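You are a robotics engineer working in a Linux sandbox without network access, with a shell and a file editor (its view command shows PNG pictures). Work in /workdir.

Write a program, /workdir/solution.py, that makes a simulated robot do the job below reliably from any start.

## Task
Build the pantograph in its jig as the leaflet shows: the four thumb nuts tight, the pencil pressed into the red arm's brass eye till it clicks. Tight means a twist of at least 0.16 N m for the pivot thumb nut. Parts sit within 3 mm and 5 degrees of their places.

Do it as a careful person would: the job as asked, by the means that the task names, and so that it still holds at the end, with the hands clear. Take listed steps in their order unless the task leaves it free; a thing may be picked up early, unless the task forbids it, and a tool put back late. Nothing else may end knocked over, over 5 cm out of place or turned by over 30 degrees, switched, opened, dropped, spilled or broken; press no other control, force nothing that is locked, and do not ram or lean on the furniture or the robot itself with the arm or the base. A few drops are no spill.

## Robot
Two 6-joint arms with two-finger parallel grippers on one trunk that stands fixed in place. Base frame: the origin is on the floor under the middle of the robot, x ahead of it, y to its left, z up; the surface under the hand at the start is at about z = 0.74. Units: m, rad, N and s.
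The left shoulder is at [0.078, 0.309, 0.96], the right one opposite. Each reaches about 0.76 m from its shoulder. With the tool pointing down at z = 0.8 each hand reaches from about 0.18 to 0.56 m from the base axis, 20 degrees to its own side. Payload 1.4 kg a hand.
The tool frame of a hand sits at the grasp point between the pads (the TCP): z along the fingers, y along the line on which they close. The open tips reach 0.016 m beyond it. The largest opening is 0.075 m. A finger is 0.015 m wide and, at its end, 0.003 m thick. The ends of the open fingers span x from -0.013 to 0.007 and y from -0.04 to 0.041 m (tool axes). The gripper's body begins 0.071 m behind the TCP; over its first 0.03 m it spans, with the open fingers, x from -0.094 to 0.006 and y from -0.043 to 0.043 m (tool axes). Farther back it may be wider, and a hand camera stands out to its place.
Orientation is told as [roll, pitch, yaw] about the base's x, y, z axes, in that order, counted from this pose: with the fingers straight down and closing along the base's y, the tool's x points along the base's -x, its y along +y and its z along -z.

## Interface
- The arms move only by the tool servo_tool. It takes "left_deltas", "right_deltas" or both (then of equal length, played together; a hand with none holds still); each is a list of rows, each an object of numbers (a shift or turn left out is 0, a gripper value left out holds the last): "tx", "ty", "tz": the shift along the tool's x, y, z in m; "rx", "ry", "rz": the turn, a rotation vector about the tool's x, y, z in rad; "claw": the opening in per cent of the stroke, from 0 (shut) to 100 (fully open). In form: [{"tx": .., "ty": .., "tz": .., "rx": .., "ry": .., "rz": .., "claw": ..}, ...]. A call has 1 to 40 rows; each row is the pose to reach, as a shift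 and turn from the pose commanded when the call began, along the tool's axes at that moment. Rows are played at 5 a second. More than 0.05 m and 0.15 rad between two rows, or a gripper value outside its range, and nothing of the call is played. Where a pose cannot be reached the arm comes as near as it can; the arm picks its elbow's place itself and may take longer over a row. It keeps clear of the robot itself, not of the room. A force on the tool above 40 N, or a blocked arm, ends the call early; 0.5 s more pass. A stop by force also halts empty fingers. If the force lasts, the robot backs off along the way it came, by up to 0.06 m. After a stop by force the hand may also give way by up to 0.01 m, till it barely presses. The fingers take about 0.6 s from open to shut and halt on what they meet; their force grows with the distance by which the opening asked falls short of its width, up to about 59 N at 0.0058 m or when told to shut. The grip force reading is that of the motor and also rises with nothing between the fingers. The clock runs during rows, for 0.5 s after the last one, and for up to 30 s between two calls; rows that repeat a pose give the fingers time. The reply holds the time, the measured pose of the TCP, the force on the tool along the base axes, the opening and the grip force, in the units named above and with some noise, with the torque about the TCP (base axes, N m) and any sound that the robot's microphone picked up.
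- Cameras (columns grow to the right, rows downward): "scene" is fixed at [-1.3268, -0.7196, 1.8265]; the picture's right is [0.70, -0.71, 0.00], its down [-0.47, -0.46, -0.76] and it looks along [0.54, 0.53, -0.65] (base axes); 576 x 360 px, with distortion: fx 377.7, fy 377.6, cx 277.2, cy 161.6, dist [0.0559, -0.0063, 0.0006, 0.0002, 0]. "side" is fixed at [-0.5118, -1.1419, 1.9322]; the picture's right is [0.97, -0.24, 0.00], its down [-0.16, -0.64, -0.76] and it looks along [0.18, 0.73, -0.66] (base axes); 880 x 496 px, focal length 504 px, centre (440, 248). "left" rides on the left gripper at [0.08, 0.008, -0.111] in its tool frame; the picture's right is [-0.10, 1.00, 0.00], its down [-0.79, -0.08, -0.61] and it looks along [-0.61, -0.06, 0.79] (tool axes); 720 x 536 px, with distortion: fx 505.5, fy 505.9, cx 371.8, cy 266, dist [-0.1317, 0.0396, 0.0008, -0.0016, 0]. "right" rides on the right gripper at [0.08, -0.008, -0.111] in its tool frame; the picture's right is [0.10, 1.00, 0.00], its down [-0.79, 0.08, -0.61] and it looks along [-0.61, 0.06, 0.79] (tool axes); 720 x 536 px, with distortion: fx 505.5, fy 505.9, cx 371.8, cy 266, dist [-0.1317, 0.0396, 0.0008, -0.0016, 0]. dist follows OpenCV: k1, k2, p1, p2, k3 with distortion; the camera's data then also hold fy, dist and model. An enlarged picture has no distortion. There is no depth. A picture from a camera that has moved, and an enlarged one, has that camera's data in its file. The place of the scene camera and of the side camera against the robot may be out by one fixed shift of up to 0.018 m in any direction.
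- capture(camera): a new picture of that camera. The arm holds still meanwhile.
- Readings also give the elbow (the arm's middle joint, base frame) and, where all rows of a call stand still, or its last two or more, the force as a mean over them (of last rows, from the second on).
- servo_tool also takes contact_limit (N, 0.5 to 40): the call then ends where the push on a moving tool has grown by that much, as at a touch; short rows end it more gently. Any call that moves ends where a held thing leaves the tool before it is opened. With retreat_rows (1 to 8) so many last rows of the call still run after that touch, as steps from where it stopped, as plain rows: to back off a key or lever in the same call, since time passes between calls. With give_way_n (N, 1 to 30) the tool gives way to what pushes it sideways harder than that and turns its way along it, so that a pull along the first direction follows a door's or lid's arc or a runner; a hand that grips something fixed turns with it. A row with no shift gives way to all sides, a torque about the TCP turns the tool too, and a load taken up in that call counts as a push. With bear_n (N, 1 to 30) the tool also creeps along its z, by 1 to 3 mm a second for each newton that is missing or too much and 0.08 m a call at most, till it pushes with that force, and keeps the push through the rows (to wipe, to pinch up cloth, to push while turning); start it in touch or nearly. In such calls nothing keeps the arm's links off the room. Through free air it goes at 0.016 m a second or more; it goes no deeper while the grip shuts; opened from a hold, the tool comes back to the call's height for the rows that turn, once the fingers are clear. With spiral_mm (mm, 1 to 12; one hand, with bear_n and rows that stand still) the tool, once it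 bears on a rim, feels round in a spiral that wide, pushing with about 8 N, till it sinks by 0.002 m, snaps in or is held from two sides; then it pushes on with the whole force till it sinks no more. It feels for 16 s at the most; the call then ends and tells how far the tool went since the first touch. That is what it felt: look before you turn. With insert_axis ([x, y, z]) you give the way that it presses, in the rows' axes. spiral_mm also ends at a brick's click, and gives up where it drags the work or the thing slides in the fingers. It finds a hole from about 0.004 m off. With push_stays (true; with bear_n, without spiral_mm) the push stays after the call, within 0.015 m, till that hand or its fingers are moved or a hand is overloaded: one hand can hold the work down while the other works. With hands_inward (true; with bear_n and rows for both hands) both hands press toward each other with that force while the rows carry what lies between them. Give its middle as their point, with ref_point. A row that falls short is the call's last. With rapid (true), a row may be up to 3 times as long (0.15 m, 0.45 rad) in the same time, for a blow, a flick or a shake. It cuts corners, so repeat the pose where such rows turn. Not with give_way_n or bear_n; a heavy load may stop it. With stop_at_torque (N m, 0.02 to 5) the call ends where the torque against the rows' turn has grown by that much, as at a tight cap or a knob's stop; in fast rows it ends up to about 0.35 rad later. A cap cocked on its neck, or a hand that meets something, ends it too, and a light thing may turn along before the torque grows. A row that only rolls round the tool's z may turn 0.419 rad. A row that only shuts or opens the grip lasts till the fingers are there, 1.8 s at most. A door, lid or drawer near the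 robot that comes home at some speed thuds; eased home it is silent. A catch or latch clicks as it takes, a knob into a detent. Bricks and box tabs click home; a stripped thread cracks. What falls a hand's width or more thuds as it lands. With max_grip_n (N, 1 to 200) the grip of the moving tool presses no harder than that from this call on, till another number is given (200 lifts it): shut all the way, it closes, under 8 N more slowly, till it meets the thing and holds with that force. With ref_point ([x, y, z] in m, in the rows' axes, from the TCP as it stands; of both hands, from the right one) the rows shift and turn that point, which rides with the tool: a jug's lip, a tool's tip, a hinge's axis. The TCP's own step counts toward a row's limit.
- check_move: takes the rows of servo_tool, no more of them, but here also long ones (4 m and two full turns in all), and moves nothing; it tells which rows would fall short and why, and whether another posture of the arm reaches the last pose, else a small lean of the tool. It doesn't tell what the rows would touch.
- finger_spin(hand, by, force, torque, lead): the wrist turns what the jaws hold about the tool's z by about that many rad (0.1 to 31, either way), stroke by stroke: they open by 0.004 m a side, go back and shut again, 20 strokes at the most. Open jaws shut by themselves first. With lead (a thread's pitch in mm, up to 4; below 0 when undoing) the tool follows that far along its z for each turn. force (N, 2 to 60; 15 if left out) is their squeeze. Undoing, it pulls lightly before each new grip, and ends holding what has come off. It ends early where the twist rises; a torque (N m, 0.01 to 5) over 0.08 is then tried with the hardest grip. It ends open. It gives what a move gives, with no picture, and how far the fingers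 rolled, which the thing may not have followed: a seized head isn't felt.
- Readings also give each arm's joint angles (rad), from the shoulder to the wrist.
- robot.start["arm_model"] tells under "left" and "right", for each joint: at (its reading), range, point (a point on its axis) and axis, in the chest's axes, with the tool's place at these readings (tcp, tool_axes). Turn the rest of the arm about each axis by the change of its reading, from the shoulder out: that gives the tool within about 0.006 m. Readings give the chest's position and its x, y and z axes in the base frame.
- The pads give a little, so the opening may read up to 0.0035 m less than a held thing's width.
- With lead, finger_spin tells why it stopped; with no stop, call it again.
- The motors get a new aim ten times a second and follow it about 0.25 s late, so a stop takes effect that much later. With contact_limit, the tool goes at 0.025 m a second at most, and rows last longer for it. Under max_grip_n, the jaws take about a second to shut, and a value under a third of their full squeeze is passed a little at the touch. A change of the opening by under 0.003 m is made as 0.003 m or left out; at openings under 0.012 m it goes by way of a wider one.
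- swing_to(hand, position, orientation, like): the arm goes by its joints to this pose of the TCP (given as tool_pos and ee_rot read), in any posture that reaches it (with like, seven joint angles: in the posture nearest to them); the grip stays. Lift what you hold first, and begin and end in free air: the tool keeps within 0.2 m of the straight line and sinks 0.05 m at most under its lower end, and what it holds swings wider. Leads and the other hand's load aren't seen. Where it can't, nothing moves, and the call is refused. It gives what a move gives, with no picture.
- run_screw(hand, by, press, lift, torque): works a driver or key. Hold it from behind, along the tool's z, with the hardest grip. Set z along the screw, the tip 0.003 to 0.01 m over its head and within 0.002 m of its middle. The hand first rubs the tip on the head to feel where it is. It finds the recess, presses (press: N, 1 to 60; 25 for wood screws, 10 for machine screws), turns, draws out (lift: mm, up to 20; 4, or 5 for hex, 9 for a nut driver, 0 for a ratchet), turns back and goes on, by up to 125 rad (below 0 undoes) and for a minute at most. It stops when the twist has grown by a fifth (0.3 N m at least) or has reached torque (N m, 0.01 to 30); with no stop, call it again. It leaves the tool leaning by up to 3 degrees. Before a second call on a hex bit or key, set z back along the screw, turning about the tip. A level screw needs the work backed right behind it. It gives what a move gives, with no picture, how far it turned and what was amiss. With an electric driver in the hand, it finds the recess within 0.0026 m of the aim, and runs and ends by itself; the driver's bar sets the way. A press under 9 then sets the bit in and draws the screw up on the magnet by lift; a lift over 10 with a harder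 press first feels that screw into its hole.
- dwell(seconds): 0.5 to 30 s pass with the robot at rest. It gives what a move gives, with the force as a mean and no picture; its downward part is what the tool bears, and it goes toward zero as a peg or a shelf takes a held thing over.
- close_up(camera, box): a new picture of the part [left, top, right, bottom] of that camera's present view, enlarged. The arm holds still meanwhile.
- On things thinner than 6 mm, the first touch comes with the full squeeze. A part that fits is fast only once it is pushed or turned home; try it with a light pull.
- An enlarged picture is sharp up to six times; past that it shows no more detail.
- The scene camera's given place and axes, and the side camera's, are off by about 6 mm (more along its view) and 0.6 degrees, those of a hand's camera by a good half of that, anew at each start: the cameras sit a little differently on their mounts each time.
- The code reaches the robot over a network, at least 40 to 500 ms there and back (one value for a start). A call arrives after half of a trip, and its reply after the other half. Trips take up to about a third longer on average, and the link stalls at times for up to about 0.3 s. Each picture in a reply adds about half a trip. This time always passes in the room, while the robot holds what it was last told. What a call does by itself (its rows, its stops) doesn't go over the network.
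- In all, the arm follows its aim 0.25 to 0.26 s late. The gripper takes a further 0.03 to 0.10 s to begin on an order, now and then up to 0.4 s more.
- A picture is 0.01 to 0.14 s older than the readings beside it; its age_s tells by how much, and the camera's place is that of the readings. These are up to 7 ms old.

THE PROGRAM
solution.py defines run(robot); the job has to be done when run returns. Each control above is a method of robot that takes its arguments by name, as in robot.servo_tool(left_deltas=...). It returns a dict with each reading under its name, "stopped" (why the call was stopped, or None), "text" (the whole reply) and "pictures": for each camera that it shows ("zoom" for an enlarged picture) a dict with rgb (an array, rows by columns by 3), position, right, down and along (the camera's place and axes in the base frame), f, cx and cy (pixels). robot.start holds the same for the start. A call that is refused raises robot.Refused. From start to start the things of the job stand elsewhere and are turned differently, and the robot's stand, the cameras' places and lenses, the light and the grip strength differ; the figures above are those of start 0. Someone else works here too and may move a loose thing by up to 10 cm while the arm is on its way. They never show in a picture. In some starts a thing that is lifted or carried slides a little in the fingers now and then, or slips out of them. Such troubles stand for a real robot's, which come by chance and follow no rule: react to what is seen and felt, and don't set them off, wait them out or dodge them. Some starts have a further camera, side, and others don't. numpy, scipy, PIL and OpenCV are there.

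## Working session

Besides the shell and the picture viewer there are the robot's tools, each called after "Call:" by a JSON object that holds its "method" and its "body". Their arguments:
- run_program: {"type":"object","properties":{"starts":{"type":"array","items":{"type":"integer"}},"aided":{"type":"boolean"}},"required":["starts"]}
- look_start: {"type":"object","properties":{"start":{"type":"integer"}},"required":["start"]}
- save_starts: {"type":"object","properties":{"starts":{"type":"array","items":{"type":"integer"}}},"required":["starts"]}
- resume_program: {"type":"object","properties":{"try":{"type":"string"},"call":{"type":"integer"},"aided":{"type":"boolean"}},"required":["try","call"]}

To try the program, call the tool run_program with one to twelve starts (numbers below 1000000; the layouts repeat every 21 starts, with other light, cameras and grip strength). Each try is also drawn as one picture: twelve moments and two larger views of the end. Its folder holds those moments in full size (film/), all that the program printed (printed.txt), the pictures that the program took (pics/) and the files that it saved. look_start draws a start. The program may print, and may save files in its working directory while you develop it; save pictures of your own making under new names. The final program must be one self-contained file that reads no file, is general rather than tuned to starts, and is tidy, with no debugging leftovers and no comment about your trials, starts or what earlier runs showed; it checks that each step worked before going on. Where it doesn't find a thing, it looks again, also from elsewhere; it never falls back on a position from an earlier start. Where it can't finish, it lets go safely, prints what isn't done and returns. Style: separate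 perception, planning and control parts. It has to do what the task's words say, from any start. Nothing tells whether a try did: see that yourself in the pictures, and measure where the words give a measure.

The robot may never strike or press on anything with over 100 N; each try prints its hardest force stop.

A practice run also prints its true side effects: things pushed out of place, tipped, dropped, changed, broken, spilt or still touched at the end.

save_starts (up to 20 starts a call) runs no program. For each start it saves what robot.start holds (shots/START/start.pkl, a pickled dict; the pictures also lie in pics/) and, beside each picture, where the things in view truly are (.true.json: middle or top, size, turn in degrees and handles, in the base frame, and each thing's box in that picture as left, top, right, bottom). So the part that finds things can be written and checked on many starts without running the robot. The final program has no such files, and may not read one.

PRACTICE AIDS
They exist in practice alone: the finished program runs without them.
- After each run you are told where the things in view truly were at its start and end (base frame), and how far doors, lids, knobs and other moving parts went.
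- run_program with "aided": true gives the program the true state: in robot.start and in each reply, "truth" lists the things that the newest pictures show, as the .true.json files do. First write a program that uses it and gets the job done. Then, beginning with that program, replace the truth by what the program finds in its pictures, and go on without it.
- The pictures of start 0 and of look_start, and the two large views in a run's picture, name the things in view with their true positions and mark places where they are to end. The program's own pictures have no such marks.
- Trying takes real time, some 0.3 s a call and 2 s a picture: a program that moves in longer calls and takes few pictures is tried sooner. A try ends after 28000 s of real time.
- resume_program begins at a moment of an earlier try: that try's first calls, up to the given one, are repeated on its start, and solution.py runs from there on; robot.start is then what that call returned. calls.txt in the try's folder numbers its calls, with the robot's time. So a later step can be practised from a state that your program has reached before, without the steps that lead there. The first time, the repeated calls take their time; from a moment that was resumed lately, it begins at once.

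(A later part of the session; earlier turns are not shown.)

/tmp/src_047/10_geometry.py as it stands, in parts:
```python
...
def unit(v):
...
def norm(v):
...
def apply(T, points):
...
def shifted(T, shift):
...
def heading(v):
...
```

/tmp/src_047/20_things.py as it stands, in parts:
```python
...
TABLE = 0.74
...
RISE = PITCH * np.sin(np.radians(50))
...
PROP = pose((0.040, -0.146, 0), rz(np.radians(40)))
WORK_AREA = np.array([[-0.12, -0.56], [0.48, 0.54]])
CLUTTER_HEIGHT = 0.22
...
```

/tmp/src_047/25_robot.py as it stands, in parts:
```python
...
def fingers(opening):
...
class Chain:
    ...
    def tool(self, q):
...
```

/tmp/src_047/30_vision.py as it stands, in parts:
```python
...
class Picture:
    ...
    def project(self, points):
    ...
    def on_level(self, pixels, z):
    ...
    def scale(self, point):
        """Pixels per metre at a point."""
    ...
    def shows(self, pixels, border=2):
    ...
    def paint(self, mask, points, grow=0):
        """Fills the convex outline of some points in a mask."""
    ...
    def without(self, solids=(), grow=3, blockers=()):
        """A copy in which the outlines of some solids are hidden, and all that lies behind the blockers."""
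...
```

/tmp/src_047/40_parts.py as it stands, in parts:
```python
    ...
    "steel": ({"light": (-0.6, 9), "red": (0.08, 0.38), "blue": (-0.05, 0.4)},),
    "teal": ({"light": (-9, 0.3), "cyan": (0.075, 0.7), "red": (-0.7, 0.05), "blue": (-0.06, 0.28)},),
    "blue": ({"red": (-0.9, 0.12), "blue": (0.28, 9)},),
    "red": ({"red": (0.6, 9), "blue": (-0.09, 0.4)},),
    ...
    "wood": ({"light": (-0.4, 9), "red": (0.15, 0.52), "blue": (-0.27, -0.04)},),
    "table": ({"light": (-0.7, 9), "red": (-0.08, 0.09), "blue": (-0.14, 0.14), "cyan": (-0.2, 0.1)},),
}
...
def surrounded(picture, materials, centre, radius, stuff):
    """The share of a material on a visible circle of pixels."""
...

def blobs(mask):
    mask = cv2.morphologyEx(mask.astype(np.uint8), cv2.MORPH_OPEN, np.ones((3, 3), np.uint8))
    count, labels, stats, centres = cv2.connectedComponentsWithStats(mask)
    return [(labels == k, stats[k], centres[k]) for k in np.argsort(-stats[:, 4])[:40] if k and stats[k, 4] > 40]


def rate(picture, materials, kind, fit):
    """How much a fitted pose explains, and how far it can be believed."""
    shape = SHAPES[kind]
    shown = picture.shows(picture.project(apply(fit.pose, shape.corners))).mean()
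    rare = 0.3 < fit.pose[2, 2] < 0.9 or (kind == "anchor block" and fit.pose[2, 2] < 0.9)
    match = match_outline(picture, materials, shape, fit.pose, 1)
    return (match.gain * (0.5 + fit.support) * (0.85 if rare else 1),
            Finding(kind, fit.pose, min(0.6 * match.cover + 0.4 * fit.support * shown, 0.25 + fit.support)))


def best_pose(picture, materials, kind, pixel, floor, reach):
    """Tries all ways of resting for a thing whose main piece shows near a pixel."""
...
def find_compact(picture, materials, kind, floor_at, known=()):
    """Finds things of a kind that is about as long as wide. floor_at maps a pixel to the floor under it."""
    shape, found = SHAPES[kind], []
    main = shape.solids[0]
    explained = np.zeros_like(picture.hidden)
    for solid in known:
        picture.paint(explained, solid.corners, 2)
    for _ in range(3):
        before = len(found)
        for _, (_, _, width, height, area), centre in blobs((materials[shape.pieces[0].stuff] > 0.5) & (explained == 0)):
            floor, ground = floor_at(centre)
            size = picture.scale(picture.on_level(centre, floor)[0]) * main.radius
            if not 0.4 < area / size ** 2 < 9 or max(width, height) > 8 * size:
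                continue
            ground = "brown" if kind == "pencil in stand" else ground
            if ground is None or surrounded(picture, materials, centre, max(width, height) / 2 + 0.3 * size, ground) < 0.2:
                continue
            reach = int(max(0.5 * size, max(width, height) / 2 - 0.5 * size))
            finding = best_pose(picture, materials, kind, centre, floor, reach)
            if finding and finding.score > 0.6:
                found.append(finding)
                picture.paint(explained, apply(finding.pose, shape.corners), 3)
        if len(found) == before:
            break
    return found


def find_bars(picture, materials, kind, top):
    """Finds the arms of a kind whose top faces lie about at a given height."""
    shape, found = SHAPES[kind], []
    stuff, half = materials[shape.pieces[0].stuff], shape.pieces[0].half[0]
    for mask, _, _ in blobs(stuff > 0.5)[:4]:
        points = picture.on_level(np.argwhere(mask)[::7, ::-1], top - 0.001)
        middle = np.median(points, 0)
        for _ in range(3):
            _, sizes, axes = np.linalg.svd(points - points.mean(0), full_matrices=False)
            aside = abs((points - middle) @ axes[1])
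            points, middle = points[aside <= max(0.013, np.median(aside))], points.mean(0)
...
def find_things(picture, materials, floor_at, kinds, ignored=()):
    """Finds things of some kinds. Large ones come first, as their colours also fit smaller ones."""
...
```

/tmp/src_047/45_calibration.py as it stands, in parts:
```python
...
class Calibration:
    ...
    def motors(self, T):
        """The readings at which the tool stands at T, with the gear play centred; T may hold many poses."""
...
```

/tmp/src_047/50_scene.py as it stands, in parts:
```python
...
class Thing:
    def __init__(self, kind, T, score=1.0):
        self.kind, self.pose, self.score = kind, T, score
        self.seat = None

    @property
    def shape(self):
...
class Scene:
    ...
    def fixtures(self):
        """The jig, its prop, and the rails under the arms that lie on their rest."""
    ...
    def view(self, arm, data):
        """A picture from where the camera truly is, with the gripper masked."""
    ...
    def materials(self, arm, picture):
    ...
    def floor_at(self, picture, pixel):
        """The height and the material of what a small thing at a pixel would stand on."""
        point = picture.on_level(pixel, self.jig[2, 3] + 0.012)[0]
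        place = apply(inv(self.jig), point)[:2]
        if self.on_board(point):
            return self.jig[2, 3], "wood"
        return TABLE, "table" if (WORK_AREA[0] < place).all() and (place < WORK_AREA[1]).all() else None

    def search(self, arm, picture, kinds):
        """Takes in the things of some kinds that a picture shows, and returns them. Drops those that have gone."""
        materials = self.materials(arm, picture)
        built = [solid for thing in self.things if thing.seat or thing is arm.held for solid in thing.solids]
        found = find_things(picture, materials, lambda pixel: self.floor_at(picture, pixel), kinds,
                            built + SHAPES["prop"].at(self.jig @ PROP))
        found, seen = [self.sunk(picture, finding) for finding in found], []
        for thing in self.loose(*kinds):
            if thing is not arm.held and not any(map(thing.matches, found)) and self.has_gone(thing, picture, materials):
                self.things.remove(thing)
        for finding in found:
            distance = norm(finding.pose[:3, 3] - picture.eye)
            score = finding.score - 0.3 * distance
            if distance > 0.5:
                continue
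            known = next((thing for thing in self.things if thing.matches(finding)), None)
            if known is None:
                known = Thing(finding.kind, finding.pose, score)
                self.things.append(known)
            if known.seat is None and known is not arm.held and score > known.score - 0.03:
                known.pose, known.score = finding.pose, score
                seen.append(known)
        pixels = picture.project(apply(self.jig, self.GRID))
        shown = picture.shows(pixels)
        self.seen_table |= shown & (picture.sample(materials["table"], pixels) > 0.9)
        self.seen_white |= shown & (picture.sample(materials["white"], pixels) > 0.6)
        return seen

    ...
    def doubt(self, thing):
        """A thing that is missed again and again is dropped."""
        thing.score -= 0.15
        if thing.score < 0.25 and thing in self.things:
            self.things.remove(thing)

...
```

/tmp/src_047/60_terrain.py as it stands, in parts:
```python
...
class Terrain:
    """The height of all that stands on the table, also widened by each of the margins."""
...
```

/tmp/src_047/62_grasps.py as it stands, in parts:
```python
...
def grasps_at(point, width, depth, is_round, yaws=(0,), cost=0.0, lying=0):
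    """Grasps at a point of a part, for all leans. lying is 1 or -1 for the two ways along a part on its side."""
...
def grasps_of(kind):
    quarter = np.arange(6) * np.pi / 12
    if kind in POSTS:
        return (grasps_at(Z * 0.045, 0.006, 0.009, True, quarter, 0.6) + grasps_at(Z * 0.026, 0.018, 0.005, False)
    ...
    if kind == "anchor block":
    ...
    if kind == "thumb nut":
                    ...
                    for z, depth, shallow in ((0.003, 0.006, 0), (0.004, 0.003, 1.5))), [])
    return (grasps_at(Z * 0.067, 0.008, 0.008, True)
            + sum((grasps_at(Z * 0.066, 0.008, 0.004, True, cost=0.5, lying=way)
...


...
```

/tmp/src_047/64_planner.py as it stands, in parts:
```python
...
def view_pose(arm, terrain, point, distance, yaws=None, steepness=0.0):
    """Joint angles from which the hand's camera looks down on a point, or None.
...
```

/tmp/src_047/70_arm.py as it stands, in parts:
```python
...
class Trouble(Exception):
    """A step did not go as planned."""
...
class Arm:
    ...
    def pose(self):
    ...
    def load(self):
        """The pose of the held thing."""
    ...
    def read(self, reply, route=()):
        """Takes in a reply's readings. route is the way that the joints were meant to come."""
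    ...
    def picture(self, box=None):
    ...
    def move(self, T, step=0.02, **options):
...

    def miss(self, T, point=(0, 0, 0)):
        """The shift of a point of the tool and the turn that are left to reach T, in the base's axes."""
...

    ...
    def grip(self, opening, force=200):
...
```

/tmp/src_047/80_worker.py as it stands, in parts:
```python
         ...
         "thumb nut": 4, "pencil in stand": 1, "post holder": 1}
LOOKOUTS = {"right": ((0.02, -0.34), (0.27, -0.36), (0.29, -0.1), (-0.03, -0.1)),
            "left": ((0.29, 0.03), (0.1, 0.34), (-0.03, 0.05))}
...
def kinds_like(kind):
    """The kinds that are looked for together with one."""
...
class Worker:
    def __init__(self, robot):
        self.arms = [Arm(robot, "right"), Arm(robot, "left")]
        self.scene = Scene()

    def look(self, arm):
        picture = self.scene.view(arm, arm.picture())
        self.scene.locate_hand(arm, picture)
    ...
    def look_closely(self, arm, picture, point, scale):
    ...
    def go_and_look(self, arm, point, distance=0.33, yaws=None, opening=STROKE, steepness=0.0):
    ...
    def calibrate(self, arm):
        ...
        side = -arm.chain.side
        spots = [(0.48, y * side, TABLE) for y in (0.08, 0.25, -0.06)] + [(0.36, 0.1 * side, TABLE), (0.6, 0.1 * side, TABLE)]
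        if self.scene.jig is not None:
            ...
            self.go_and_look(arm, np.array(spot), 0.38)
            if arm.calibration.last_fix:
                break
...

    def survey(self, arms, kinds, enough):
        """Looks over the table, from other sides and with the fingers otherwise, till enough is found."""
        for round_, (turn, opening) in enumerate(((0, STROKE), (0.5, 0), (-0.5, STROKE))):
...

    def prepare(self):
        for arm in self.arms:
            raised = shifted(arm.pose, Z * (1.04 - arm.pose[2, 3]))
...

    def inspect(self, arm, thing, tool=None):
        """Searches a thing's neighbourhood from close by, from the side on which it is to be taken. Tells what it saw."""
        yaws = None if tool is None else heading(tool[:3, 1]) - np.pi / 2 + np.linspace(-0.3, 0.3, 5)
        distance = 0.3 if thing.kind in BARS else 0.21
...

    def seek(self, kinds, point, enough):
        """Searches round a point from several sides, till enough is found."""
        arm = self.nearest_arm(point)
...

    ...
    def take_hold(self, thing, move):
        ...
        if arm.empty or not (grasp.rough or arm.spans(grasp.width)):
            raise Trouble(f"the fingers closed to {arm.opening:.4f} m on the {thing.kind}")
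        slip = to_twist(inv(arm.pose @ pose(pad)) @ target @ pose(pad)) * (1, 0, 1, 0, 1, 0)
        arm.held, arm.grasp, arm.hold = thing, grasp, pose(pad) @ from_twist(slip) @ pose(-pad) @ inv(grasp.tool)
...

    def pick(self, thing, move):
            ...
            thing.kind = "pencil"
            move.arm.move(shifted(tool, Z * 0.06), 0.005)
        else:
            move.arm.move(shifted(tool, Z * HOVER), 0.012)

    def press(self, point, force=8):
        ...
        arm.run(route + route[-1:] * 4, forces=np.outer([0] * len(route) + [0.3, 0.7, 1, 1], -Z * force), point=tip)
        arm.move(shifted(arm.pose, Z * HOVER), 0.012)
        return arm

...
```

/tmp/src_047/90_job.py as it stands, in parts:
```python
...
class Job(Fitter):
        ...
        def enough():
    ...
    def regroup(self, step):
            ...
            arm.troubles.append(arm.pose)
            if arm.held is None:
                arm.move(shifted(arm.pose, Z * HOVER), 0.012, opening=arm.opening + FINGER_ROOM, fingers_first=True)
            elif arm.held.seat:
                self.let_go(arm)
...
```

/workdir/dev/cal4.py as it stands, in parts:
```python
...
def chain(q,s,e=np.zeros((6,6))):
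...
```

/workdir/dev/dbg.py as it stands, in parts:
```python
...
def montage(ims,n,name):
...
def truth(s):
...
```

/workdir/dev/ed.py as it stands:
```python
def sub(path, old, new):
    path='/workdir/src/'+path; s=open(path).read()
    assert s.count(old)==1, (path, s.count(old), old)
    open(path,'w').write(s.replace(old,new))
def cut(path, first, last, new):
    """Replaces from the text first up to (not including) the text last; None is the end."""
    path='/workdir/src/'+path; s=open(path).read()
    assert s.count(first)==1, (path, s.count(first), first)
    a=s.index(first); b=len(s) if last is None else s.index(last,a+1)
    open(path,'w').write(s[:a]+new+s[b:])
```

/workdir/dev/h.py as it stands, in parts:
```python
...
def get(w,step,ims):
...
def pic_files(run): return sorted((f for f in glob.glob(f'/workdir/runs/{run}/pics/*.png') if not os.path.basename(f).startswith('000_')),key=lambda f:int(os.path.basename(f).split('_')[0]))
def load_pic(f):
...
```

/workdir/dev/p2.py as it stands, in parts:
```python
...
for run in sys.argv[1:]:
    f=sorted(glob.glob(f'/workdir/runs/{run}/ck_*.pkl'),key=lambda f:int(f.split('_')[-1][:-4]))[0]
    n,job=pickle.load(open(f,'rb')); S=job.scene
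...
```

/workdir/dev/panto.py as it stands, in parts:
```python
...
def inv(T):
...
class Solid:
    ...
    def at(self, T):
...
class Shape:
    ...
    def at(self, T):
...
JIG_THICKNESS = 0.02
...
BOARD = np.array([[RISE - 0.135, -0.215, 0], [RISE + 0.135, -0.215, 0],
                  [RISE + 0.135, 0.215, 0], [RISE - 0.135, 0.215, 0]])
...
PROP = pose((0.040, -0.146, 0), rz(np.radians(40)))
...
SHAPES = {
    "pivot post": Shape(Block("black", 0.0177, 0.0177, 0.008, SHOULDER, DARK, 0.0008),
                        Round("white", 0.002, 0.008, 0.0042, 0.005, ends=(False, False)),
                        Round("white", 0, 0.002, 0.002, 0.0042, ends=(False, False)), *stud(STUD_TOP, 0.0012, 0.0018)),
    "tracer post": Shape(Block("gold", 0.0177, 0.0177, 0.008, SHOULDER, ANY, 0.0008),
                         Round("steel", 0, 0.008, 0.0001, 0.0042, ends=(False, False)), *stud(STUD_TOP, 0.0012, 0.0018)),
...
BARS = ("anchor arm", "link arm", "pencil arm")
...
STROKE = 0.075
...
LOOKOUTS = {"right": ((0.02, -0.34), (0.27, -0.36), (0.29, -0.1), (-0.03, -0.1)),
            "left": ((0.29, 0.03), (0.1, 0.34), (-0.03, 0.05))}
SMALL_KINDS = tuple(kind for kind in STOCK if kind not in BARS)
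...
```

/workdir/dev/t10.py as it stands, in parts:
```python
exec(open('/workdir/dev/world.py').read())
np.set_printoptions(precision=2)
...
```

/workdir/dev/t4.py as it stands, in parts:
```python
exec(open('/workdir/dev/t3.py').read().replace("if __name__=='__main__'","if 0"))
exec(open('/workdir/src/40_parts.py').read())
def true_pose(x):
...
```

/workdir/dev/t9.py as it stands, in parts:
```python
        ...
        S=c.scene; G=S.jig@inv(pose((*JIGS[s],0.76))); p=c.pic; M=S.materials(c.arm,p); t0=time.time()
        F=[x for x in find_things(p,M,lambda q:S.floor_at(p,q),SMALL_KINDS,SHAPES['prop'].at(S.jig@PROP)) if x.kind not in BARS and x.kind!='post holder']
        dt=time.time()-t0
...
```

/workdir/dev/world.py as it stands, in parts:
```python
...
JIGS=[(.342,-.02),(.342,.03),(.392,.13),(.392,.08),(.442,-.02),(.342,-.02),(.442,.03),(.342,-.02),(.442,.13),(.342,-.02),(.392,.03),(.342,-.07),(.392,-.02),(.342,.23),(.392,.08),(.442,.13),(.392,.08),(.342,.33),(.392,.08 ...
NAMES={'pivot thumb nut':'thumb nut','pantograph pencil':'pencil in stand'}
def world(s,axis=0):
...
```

```bash
cd /workdir; cat > /tmp/e1.py <<'E'
import sys; sys.path.insert(0,'/workdir/dev')
from ed import *
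# raising within reach
sub('70_arm.py','''    def miss(self, T, point''','''    def rise(self, height, step=0.012, start=None, **options):
        """Raises the tool, and draws it in where the arm would come too near to being straight."""
        T = shifted(self.pose if start is None else start, Z * height)
        inward = unit((self.chain.shoulder - T[:3, 3]) * (1, 1, 0))
        while self.calibration.motors(T)[2] < min(JOINT_RANGE[2, 0], self.q[2]):
            T = shifted(T, inward * 0.002)
        self.move(T, step, **options)

    def miss(self, T, point''')
sub('80_worker.py','move.arm.move(shifted(tool, Z * 0.06), 0.005)','move.arm.rise(0.06, 0.005, tool)')
sub('80_worker.py','move.arm.move(shifted(tool, Z * HOVER), 0.012)','move.arm.rise(HOVER, start=tool)')
import re,glob
for f in glob.glob('/workdir/src/[89]*.py'):
    s=open(f).read()
    s=s.replace('arm.move(shifted(arm.pose, Z * HOVER), 0.012)','arm.rise(HOVER)')
    s=re.sub(r'arm\.move\(shifted\(arm\.pose, Z \* ([\d.]+)\), ',r'arm.rise(\1, ',s)
    open(f,'w').write(s)
sub('90_job.py','''            if arm.held is None:
                arm.move(shifted(arm.pose, Z * HOVER), 0.012, opening=arm.opening + FINGER_ROOM, fingers_first=True)
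''','''            if arm.held is None:
                arm.rise(HOVER * (arm.pose[2, 3] < CRUISE), opening=arm.opening + FINGER_ROOM, fingers_first=True)
''')
sub('62_grasps.py','grasps_at(Z * 0.067, 0.008, 0.008, True)','grasps_at(Z * 0.072, 0.008, 0.008, True)')
sub('80_worker.py','''            raise Trouble(f"the fingers closed to {arm.opening:.4f} m on the {thing.kind}")
''','''            width = arm.opening
            arm.grip(max(opening, width + FINGER_ROOM))
            raise Trouble(f"the fingers closed to {width:.4f} m on the {thing.kind}")
''')
E
python /tmp/e1.py; grep -n "rise(" src/*.py; cat dev/t10.py; cat dev/t9s.py; cat dev/plugs.py
```

```text
src/70_arm.py:181:    def rise(self, height, step=0.012, start=None, **options):
src/80_worker.py:176:            move.arm.rise(0.06, 0.005, tool)
src/80_worker.py:178:            move.arm.rise(HOVER, start=tool)
src/80_worker.py:190:        arm.rise(HOVER)
src/80_worker.py:215:        arm.rise(HOVER)
src/85_skills.py:41:            arm.rise(0.022, 0.004)
src/85_skills.py:60:            arm.rise(0.022, 0.004)
src/85_skills.py:98:                arm.rise(HOVER)
src/85_skills.py:110:            arm.rise(0.015, 0.005)
src/90_job.py:179:                arm.rise(HOVER * (arm.pose[2, 3] < CRUISE), opening=arm.opening + FINGER_ROOM, fingers_first=True)
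src/90_job.py:191:        arm.rise(0.03, opening=STROKE)
src/90_job.py:201:        arm.rise(0.03, 0.008)
exec(open('/workdir/dev/world.py').read())
np.set_printoptions(precision=2)
O=sum((pickle.load(open(f,'rb')) for f in sorted(glob.glob('/tmp/base9_*.pk'))),[])
for x in O:
    if x['what']!='miss': continue
    run=x['run']; s=int(run.split('start')[1])%21; c=case(run,x['n'],'search'); S=c.scene; G=S.jig@inv(pose((*JIGS[s],0.76))); p=c.pic; M=S.materials(c.arm,p)
    TT=[(NAMES.get(t['name'],t['name']),apply(G,t['centre']),t) for t in truth(s)]; TT=[t for t in TT if t[0] in SMALL_KINDS and t[0]!='post holder']
    kind,q,_=TT[x['id']]; shape=SHAPES[kind]; px=p.project(q)
    B=blobs(M[shape.pieces[0].stuff]>0.5)
    if not B: print(run,x['n'],kind,'no blobs'); continue
    _,(_,_,w,h,area),centre=min(B,key=lambda b:np.linalg.norm(np.argwhere(b[0])[:,::-1]-px,axis=1).min())
    floor,ground=S.floor_at(p,centre); size=p.scale(p.on_level(centre,floor)[0])*shape.solids[0].radius
    sur=surrounded(p,M,centre,max(w,h)/2+0.3*size,ground) if ground else -1
    f=best_pose(p,M,kind,centre,floor,int(max(0.5*size,max(w,h)/2-0.5*size)))
    txt=''
    if f:
        fit=refine(p,shape,f.pose,3,0.02); txt=f'score {f.score:.2f} cover {match_outline(p,M,shape,f.pose,1).cover:.2f} sup {fit.support:.2f} off {norm(apply(f.pose,shape.middle)-q)*1000:.0f} up {f.pose[2,2]:.1f}'
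    print(run[4:],x['n'],kind[:6],f'off {norm(centre-px):.0f} area {area/size**2:.1f} ext {max(w,h)/size:.1f} {ground} sur {sur:.2f}',txt)
exec(open('/workdir/dev/h.py').read())
O=sum((pickle.load(open(f,'rb')) for f in sorted(glob.glob('/tmp/t9_*.pkl'))),[])
for kind in SMALL_KINDS:
    o=[x for x in O if x['kind']==kind]
    if o: print(f'{kind:16}',dict(Counter(x['what'] for x in o)),'ok scores',np.percentile([x['score']*100 for x in o if x['what']=='ok'],[2,10,50]),'fp',sorted(round(x['score']*100) for x in o if x['what']=='fp')[::-1][:12])
print('time',np.mean([x['dt'] for x in O]))
ims=[]
for what in sys.argv[1:] or ('miss','fp','pose'):
    for x in sorted((x for x in O if x['what']==what),key=lambda x:(x['kind'],-x['score'])):
        im=x['im'].copy(); cv2.putText(im,f"{x['run'][9:]}/{x['n']} {x['kind'][:3]}",(2,12),0,.42,(255,255,0) if what=='miss' else (255,0,255),1); cv2.putText(im,f"{what} {x['score']:.2f} d{x['d']:.2f}",(2,115),0,.4,(255,255,255),1); ims.append(im)
montage(ims[:117],13,'/workdir/m1.png')
import sys,re,glob,numpy as np
SE={'far':(214.5,0),'left':(107.2,90),'right':(107.2,-90),'tracer':(0,0),'anchor':(0,180)}
tot=ok=0
for f in sorted(glob.glob(f'/workdir/runs/{sys.argv[1]}/printed.txt')):
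    step=None; out=[]; line=''
    for l in open(f):
        m=re.search(r'STEP (.*)',l)
        if m: step=m.group(1).strip(); continue
        if step not in SE: continue
        m=re.search(r' pick .* (left|right) (final|RELAY) \S+ (\S+) .*-> .* L(\d+) y(\S+)',l)
        if m:
            final=m.group(2)=='final'
            if line: out.append(line)
            line=f'{step:6} {m.group(1)[0]} w{float(m.group(3))*1000:.0f} L{m.group(4)}:' if final else ''
        m=re.search(r'work \[(.*?)\] tilt (\S+) \[(.*?)\]',l)
        if m and line:
            p=np.array(m.group(1).split(),float)-(*SE[step],0); h=16 if step=='anchor' else 8.85
            if abs(p[:2]).max()<30: 
                d=abs(p[:2])-h
                line+=f' ({d[0]:.0f},{d[1]:.0f},{p[2]:.1f})'
        m=re.search(r'seated .* (\S+) \d+ \[(.*)\]',l)
        if m and line: line+=f' S{m.group(1)}/{m.group(2).split()[2]}'
        if not l.startswith('[') and line: line+=' !!'+l.strip()[-30:]
    if line: out.append(line)
    print(f.split('/')[-2]); print('\n'.join('  '+o for o in out))
```

```bash
cd /workdir; cat > /tmp/e2.py <<'E'
import sys; sys.path.insert(0,'/workdir/dev')
from ed import *
sub('40_parts.py','''"blue": (-0.06, 0.28)},),''','''"blue": (-0.06, 0.28)},
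             {"light": (-0.5, 0.45), "cyan": (-0.03, 0.7), "red": (-0.1, 0.13), "blue": (0.07, 0.25)}),''')
sub('40_parts.py','"blue": (-0.14, 0.14), "cyan": (-0.2, 0.1)','"blue": (-0.14, 0.09), "cyan": (-0.2, 0.1)')
sub('40_parts.py','''def blobs(mask):
    mask = cv2.morphologyEx(mask.astype(np.uint8), cv2.MORPH_OPEN, np.ones((3, 3), np.uint8))
''','''def blobs(mask, thinnest=3):
    mask = cv2.morphologyEx(mask.astype(np.uint8), cv2.MORPH_OPEN, np.ones((thinnest, thinnest), np.uint8))
''')
sub('40_parts.py','min(0.6 * match.cover + 0.4 * fit.support * shown, 0.25 + fit.support)','min(0.5 * (match.cover + fit.support * shown), 0.25 + fit.support)')
cut('40_parts.py','''    for _ in range(3):
        before = len(found)''','''

def find_bars''','''    for thinnest in (3, 3, *(int(picture.f[0] / parts) | 1 for parts in (75, 46))):
        mask = (materials[shape.pieces[0].stuff] > 0.5) & (explained == 0)
        for _, (_, _, width, height, area), centre in blobs(mask, thinnest):
            floor, ground = floor_at(centre)
            size = picture.scale(picture.on_level(centre, floor)[0]) * main.radius
            if not 0.4 < area / size ** 2 < 9 or max(width, height) > 8 * size:
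                continue
            ground = "brown" if kind == "pencil in stand" else ground
            if ground is None or surrounded(picture, materials, centre, max(width, height) / 2 + 0.3 * size, ground) < 0.2:
                continue
            if any(norm(centre - seed) < 0.25 * size for seed in seeds):
                continue
            seeds.append(centre)
            reach = int(max(0.5 * size, max(width, height) / 2 - 0.5 * size))
            finding = best_pose(picture, materials, kind, centre, floor, reach)
            if finding and finding.score > 0.55:
                found.append(finding)
                picture.paint(explained, apply(finding.pose, shape.corners), 3)
    return found
''')
sub('40_parts.py','''    shape, found = SHAPES[kind], []
    main =''','''    shape, found, seeds = SHAPES[kind], [], []
    main =''')
sub('50_scene.py','self.jig[2, 3] + 0.012)[0]','self.jig[2, 3] + 0.004)[0]')
E
python /tmp/e2.py; python dev/build.py; time dev/t9
```

```text
pivot post       {'ok': 272, 'miss': 2, 'fp': 2} ok scores [56.7 61.6 79.8] fp [57, 56]
tracer post      {'ok': 83, 'fp': 7, 'miss': 1} ok scores [58.3 64.  77.4] fp [64, 60, 57, 57, 57, 56, 55]
anchor block     {'ok': 88} ok scores [60.  65.9 82.8] fp []
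thumb nut        {'ok': 333, 'fp': 9} ok scores [62.7 76.2 84. ] fp [81, 81, 64, 58, 57, 57, 56, 56, 55]
pencil in stand  {'ok': 57, 'fp': 1} ok scores [56.1 63.7 80.4] fp [57]
time 1.399157896934197
real	4m4.099s
user	7m41.305s
sys	0m0.849s
```

View /workdir/m1.png

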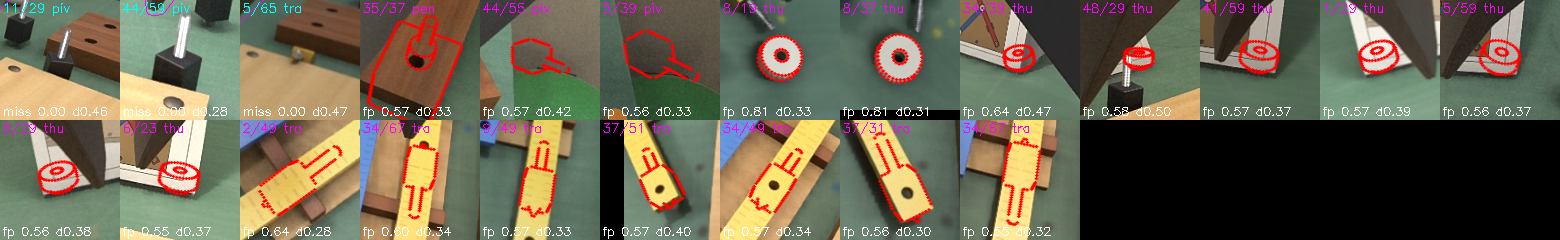

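```bash
cd /workdir; sed -i 's#/tmp/base9_\*.pk#/tmp/t9_*.pkl#' dev/t10.py; python dev/t10.py; python dev/mp.py 2 700 047_start44:59 043_start11:29
```

```text
start11 29 pivot  off 4 area 1.7 ext 1.7 table sur 0.25 score 0.48 cover 0.57 sup 0.38 off 18 up 1.0
start5 65 tracer off 10 area 0.7 ext 1.3 table sur 0.10 
start44 59 pivot  off 10 area 1.8 ext 1.7 table sur 0.61 score 0.54 cover 0.58 sup 0.48 off 3 up 1.0
```

View /workdir/m1.png

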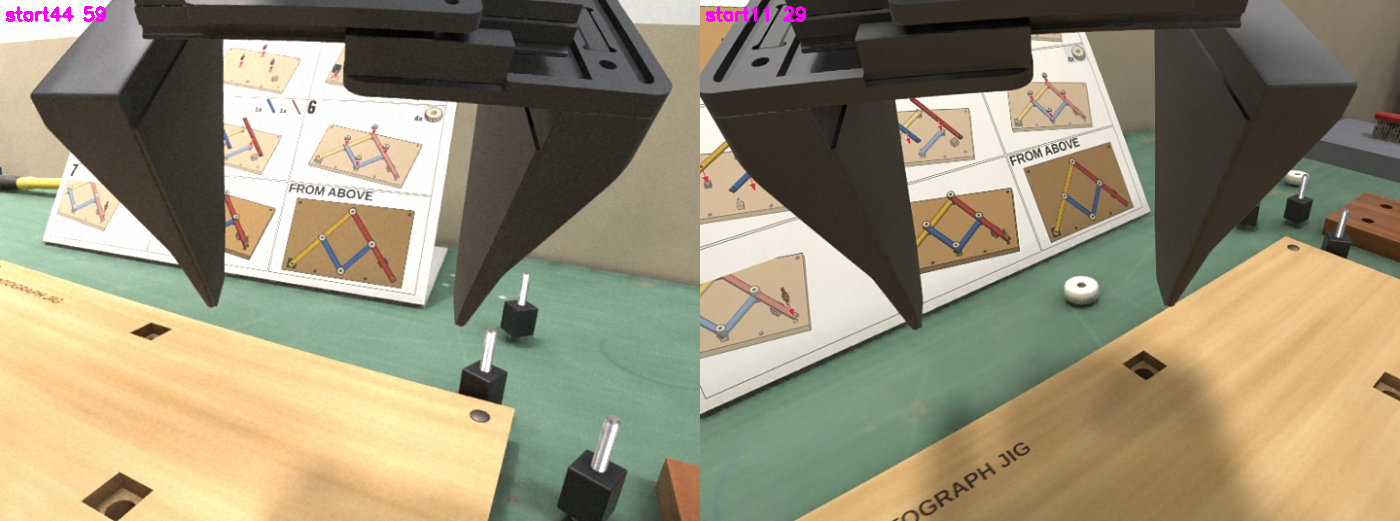

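```bash
cd /workdir; cat > /tmp/e3.py <<'E'
import sys; sys.path.insert(0,'/workdir/dev')
from ed import *
sub('50_scene.py','''        built = [solid for thing in self.things if thing.seat or thing is arm.held for solid in thing.solids]
        found = find_things(picture, materials, lambda pixel: self.floor_at(picture, pixel), kinds,
                            built + SHAPES["prop"].at(self.jig @ PROP))
''','''        board, prop = self.fixtures()[:2]
        known = [solid for thing in self.things if thing.seat or thing is arm.held or thing.kind in BARS
                 for solid in thing.solids]
        found = find_things(picture.without(blockers=[board]), materials, lambda pixel: self.floor_at(picture, pixel),
                            kinds, known + [prop])
''')
sub('40_parts.py','finding.score > 0.55:','finding.score > (0.62 if kind == "thumb nut" else 0.55):')
E
python /tmp/e3.py; python dev/build.py; sed -i "s/find_things(p,M,lambda/find_things(p.without(blockers=S.fixtures()[:1]),M,lambda/" dev/t9.py
cat dev/world.py | head -20
cat > dev/cov.py <<'E'
exec(open('/workdir/dev/world.py').read())
gx,gy=np.meshgrid(np.arange(0.85,0.15,-0.004),np.arange(0.7,-0.62,-0.004),indexing='ij'); P=np.stack([gx,gy,gx*0+0.755],-1)
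ims=[]
for run in sys.argv[1:]:
    f=sorted(glob.glob(f'/workdir/runs/{run}/ck_*.pkl'),key=lambda f:int(f.split('_')[-1][:-4]))[0]
    n,job=pickle.load(open(f,'rb')); S=job.scene; s=int(run.split('start')[1])%21; G=S.jig@inv(pose((*JIGS[s],0.76))); ter=Terrain(S)
    cover=np.zeros(gx.shape+(3,),np.uint8)
    for rnd,(turn,opening) in enumerate(((0, STROKE), (0.5, 0), (-0.5, STROKE))):
        for arm in job.arms:
            for x,y in LOOKOUTS[arm.name]:
                point=apply(S.jig,(x,y,-JIG_THICKNESS))
                q=view_pose(arm,ter,point,0.33,heading(point-arm.chain.shoulder)+turn+np.linspace(-0.3,0.3,3))
                if q is None: print(run,rnd,arm.name,x,y,'none'); continue
                arm.q=q; arm.opening=opening
                d=load_pic(pic_files(run)[0]); p=S.view(arm,d); p=p.without([so.at(arm.pose) for so in fingers(opening)],25)
                W=apply(G,P); ok=p.shows(p.project(W),25)&(np.linalg.norm(W-p.eye,axis=-1)<0.48)&((W-p.eye)@p.pose[:3,2]>0.05)
                cover[...,rnd][ok]=np.minimum(cover[...,rnd][ok].astype(int)+128,255)
    im=np.dstack([np.maximum(cover[...,1],cover[...,2])//2,cover[...,0],cover[...,0]*0]).copy()
    px=lambda q:(int((0.7-q[1])/0.004),int((0.85-q[0])/0.004))
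    for k in range(21):
        for t in truth(k):
            if NAMES.get(t['name'],t['name']) in SMALL_KINDS and t['name']!='post holder':
                q=np.array(t['centre'][:2])+np.array([0,JIGS[s][1]-JIGS[k][1]]); cv2.circle(im,px(q),1,(0,0,255),-1)
    cv2.polylines(im,[np.array([px(q[:2]+JIGS[s]) for q in BOARD])],True,(255,255,255)); cv2.putText(im,run,(2,12),0,.4,(255,255,255))
    ims.append(cv2.resize(im,None,fx=2,fy=2,interpolation=cv2.INTER_NEAREST))
montage(ims,2,'/workdir/m1.png')
E
python dev/cov.py 047_start41 047_start34 047_start36 047_start33 047_start44 043_start7
```

```text
exec(open('/workdir/dev/h.py').read())
JIGS=[(.342,-.02),(.342,.03),(.392,.13),(.392,.08),(.442,-.02),(.342,-.02),(.442,.03),(.342,-.02),(.442,.13),(.342,-.02),(.392,.03),(.342,-.07),(.392,-.02),(.342,.23),(.392,.08),(.442,.13),(.392,.08),(.342,.33),(.392,.08),(.392,-.02),(.392,.03)]
NAMES={'pivot thumb nut':'thumb nut','pantograph pencil':'pencil in stand'}
def world(s,axis=0):
    n,w=pickle.load(open('/workdir/runs/021_start1/ck_prep.pkl','rb')); S=w.scene
    for a in w.arms: a.calibration=Calibration(a.chain,a.calibration.mount)
    S.jig=pose((*JIGS[s],0.76)); S.things=[Thing('post holder',pose((JIGS[s][0]+0.173,JIGS[s][1]-0.335,0.74),rz(np.pi/2)))]
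    S.seen_white[:]=False
    for x in truth(s):
        k=NAMES.get(x['name'],x['name'])
        if k not in STOCK or k=='post holder': continue
        R=rz(np.radians(x['yaw']+(axis if x['tilt']>45 else 0)))@ry(np.pi/2*(x['tilt']>45))
        mid=SHAPES['pencil' if k=='pencil in stand' else k].middle
        S.things.append(Thing(k,pose(np.array(x['centre'])-R@mid,R)))
    return w
```

View /workdir/m1.png

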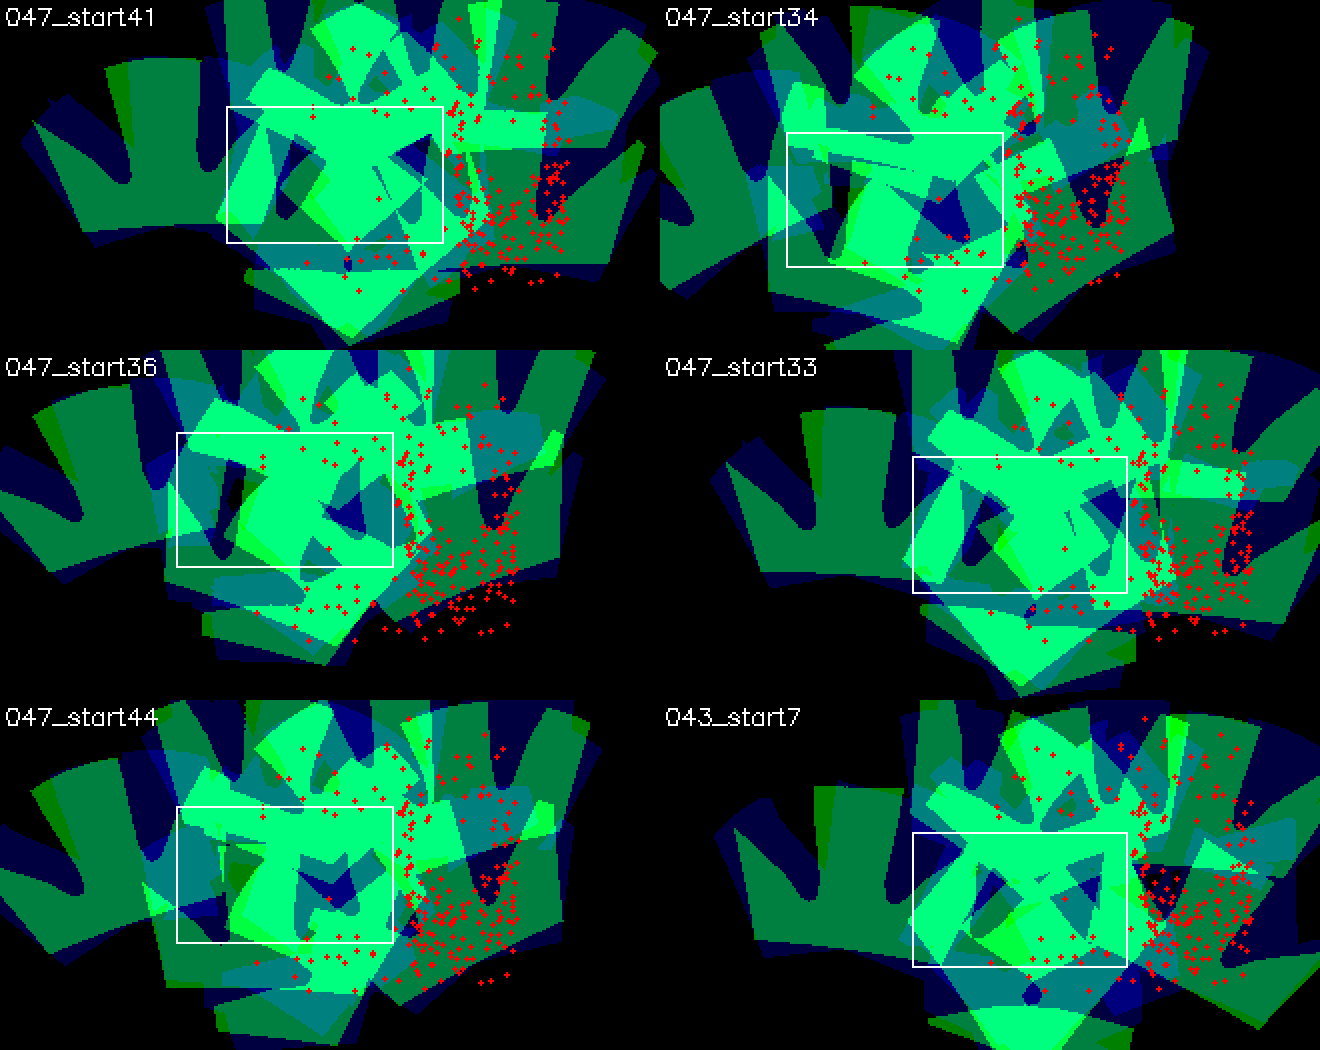

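```bash
cd /workdir; cat > /tmp/e4.py <<'E'
import sys; sys.path.insert(0,'/workdir/dev')
from ed import *
sub('80_worker.py','"right": ((0.02, -0.34), (0.27, -0.36),','"right": ((-0.07, -0.32), (0.08, -0.38), (0.27, -0.34),')
sub('20_things.py','np.array([[-0.12, -0.56]','np.array([[-0.2, -0.56]')
sub('80_worker.py','''        self.scene = Scene()

''','''        self.scene = Scene()
        self.random = np.random.default_rng(0)

''')
cut('80_worker.py','''        spots = [(0.48, y * side''','''            if arm.calibration.last_fix:''','''        spots = [(x, y * side, TABLE) for x in (0.48, 0.38, 0.6) for y in (0.1, 0.33, -0.08, 0.48)]
        if self.scene.jig is not None:
            spots.insert(0, apply(self.scene.jig, (RISE, 0.05 * side, 0)))
        for spot in spots:
            self.go_and_look(arm, np.array(spot), 0.38)
''')
cut('80_worker.py','''        """Looks over the table, from other''','''
    def prepare''','''        """Looks over the table, then from other sides and with the fingers otherwise, till enough is found."""
        first = not self.scene.things
        for variation, opening in ((not first, STROKE), (1, 0), (1, STROKE)):
            for arm, (x, y) in ((arm, spot) for arm in arms for spot in LOOKOUTS[arm.name]):
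                if variation and enough():
                    return
                dx, dy, turn = self.random.uniform(-1, 1, 3) * (0.05, 0.05, 0.8) * variation
                point = apply(self.scene.jig, (x + dx, y + dy, -JIG_THICKNESS))
                yaws = heading(point - arm.chain.shoulder) + turn + np.linspace(-0.3, 0.3, 3)
                picture = self.go_and_look(arm, point, yaws=yaws, opening=opening) or self.go_and_look(arm, point)
                if picture is not None:
                    self.scene.search(arm, picture, kinds)
''')
cut('80_worker.py','''        yaws = None if tool is None else''','''
    def seek''','''        yaw = heading(thing.middle - arm.chain.shoulder) if tool is None else heading(tool[:3, 1]) - np.pi / 2
        yaws = yaw + (0, 0.6, -0.6)[thing.misses % 3] + np.linspace(-0.3, 0.3, 5)
        distance = 0.3 if thing.kind in BARS else 0.21
        picture = (self.go_and_look(arm, thing.middle, distance, yaws, steepness=0.68)
                   or self.go_and_look(arm, thing.middle, distance, steepness=0.68))
        score, thing.score, seen = thing.score, 0, []
        if picture is not None:
            picture = self.look_closely(arm, picture, thing.middle, 500 / distance)
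            seen = self.scene.search(arm, picture, kinds_like(thing.kind))
        if thing not in seen:
            thing.score = score
            self.scene.doubt(thing)
        return seen
''')
sub('50_scene.py','''        self.seat = None
''','''        self.seat, self.misses = None, 0
''')
sub('50_scene.py','''        thing.score -= 0.15
''','''        thing.score, thing.misses = thing.score - 0.15, thing.misses + 1
''')
E
python /tmp/e4.py; python dev/build.py; python - <<'E'
s=open('/workdir/dev/cov.py').read()
s=s.replace("((0, STROKE), (0.5, 0), (-0.5, STROKE))","((0, STROKE),)")
open('/workdir/dev/cov.py','w').write(s)
E
python dev/cov.py 047_start41 047_start34 047_start36 047_start33 047_start44 043_start7
```

```text
(no output)
```

View /workdir/m1.png

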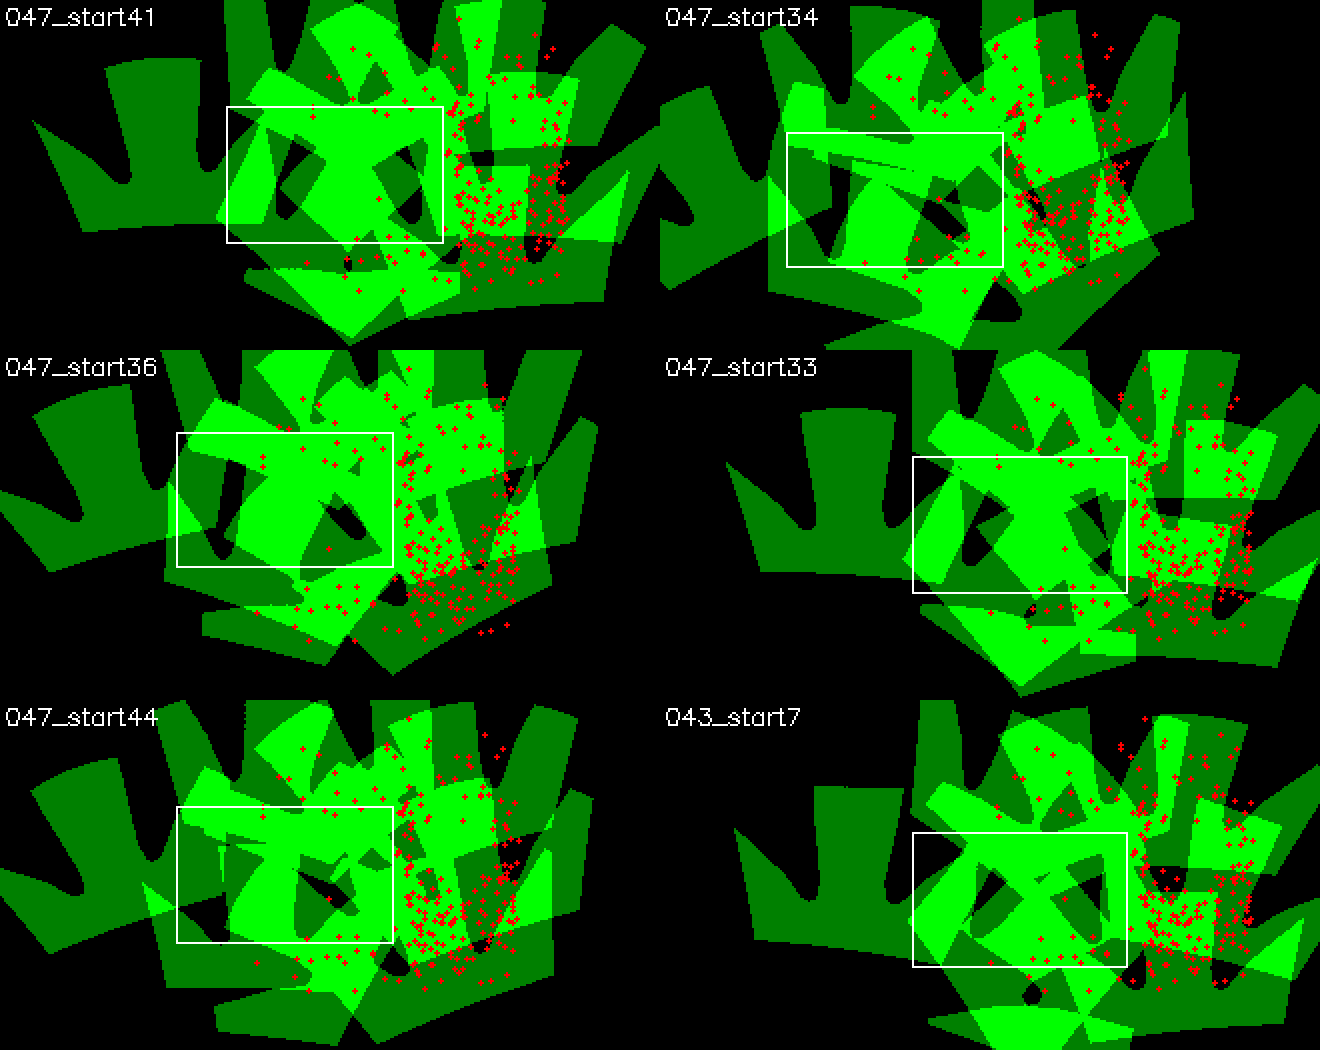

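```bash
cd /workdir; dev/pl 047_start38 '1,12' 200; python dev/lg.py 047_start38 1 16 | cut -c1-150; python dev/mp.py 3 480 047_start38:5,7,9,11,13,15
```

```text
far: the left camera does not find the jig
[13 17s] REGROUP [('left', None, 0.0751)]
far: the left camera does not find the jig
[27 36s] REGROUP [('left', None, 0.0751)]
left: the left camera does not find the jig
[41 55s] REGROUP [('left', None, 0.0751)]
[67 97s] survey
[119 228s] prepared [338.4 336.5 760. ] yaw -1 tilt 0.0 [('pencil i', (0.61), 32, -3), ('tracer p', (0.7), 28, 10), ('pivot po', (0.8), 40, -9), ('thumb nu', (0.77), 51, -13), ('thumb nu', (0.74), 40,
[119 228s] STEP left
[121 236s]  pick pivot post 0.79 left final 2.4 0.018  [396 -90 775] L20 y-32 -> [443 425 780] L20 y-1 
[125 243s]   measure pivot post 0.92 77 [0.8 0.3 0.4] [400.4 -92.4 740.2] yaw 59 tilt 0.3
[132 254s]   hold 0.82 78 [-1.2 -0.1  2.3] [ 0.4  2.  -0.4] 0.0168
1 2 servo r 8 claw False p [288.4, -456.7, 1047.6] r [0, -14, -34] F [2.1, -1.0, 2.0] T [-0.01, 0.03, 0.01] o 0.0751 0.0  
2 4 servo l 8 claw False p [286.7, 459.2, 1042.7] r [0, -14, 35] F [-2.1, -2.0, -2.3] T [0.02, 0.06, 0.03] o 0.0751 0.1  
3 5 swing l 0 claw [] p [286.9, 459.1, 1042.8] r [0, -14, 35] F [-0.2, -0.2, 0.0] T [0.0, -0.01, 0.01] o 0.0751 0.1  
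4 8 servo l 11 claw 75 p [383.1, 130.6, 960.3] r [-1, -6, -29] F [-3.5, 3.8, -1.2] T [0.0, 0.05, 0.0] o 0.0751 0.0  
5 capture left
6 10 servo l 5 claw 75 p [395.4, 274.5, 975.6] r [0, -2, -6] F [2.9, 0.0, 1.7] T [-0.01, -0.02, -0.04] o 0.0751 0.0  
7 capture left
8 12 servo l 8 claw 75 p [379.8, 26.5, 948.3] r [0, -12, -41] F [-4.4, 3.0, -1.5] T [0.01, 0.01, -0.03] o 0.0751 0.0  
9 capture left
10 14 servo l 5 claw 75 p [292.8, 156.0, 974.2] r [0, -1, -34] F [1.9, -1.7, 1.2] T [-0.07, -0.03, 0.04] o 0.0751 0.1  
11 capture left
12 17 servo l 6 claw 75 p [482.6, 156.1, 950.8] r [0, -12, -20] F [-4.6, 2.2, -1.5] T [0.01, 0.0, -0.05] o 0.0751 0.0  
13 capture left
14 19 servo l 8 claw 75 p [481.7, 154.7, 995.6] r [0, -12, -20] F [-6.5, 2.7, -3.6] T [0.0, -0.05, 0.02] o 0.0751 0.1  
15 20 servo r 3 claw False p [289.0, -456.5, 1043.7] r [0, -13, -35] F [-2.3, 1.7, -2.7] T [-0.04, -0.02, -0.03] o 0.0751 0.1  
16 24 servo l 13 claw False p [286.1, 462.2, 1049.0] r [1, -14, 36] F [2.1, 1.8, 1.5] T [0.01, 0.06, 0.02] o 0.0751 0.1  
```

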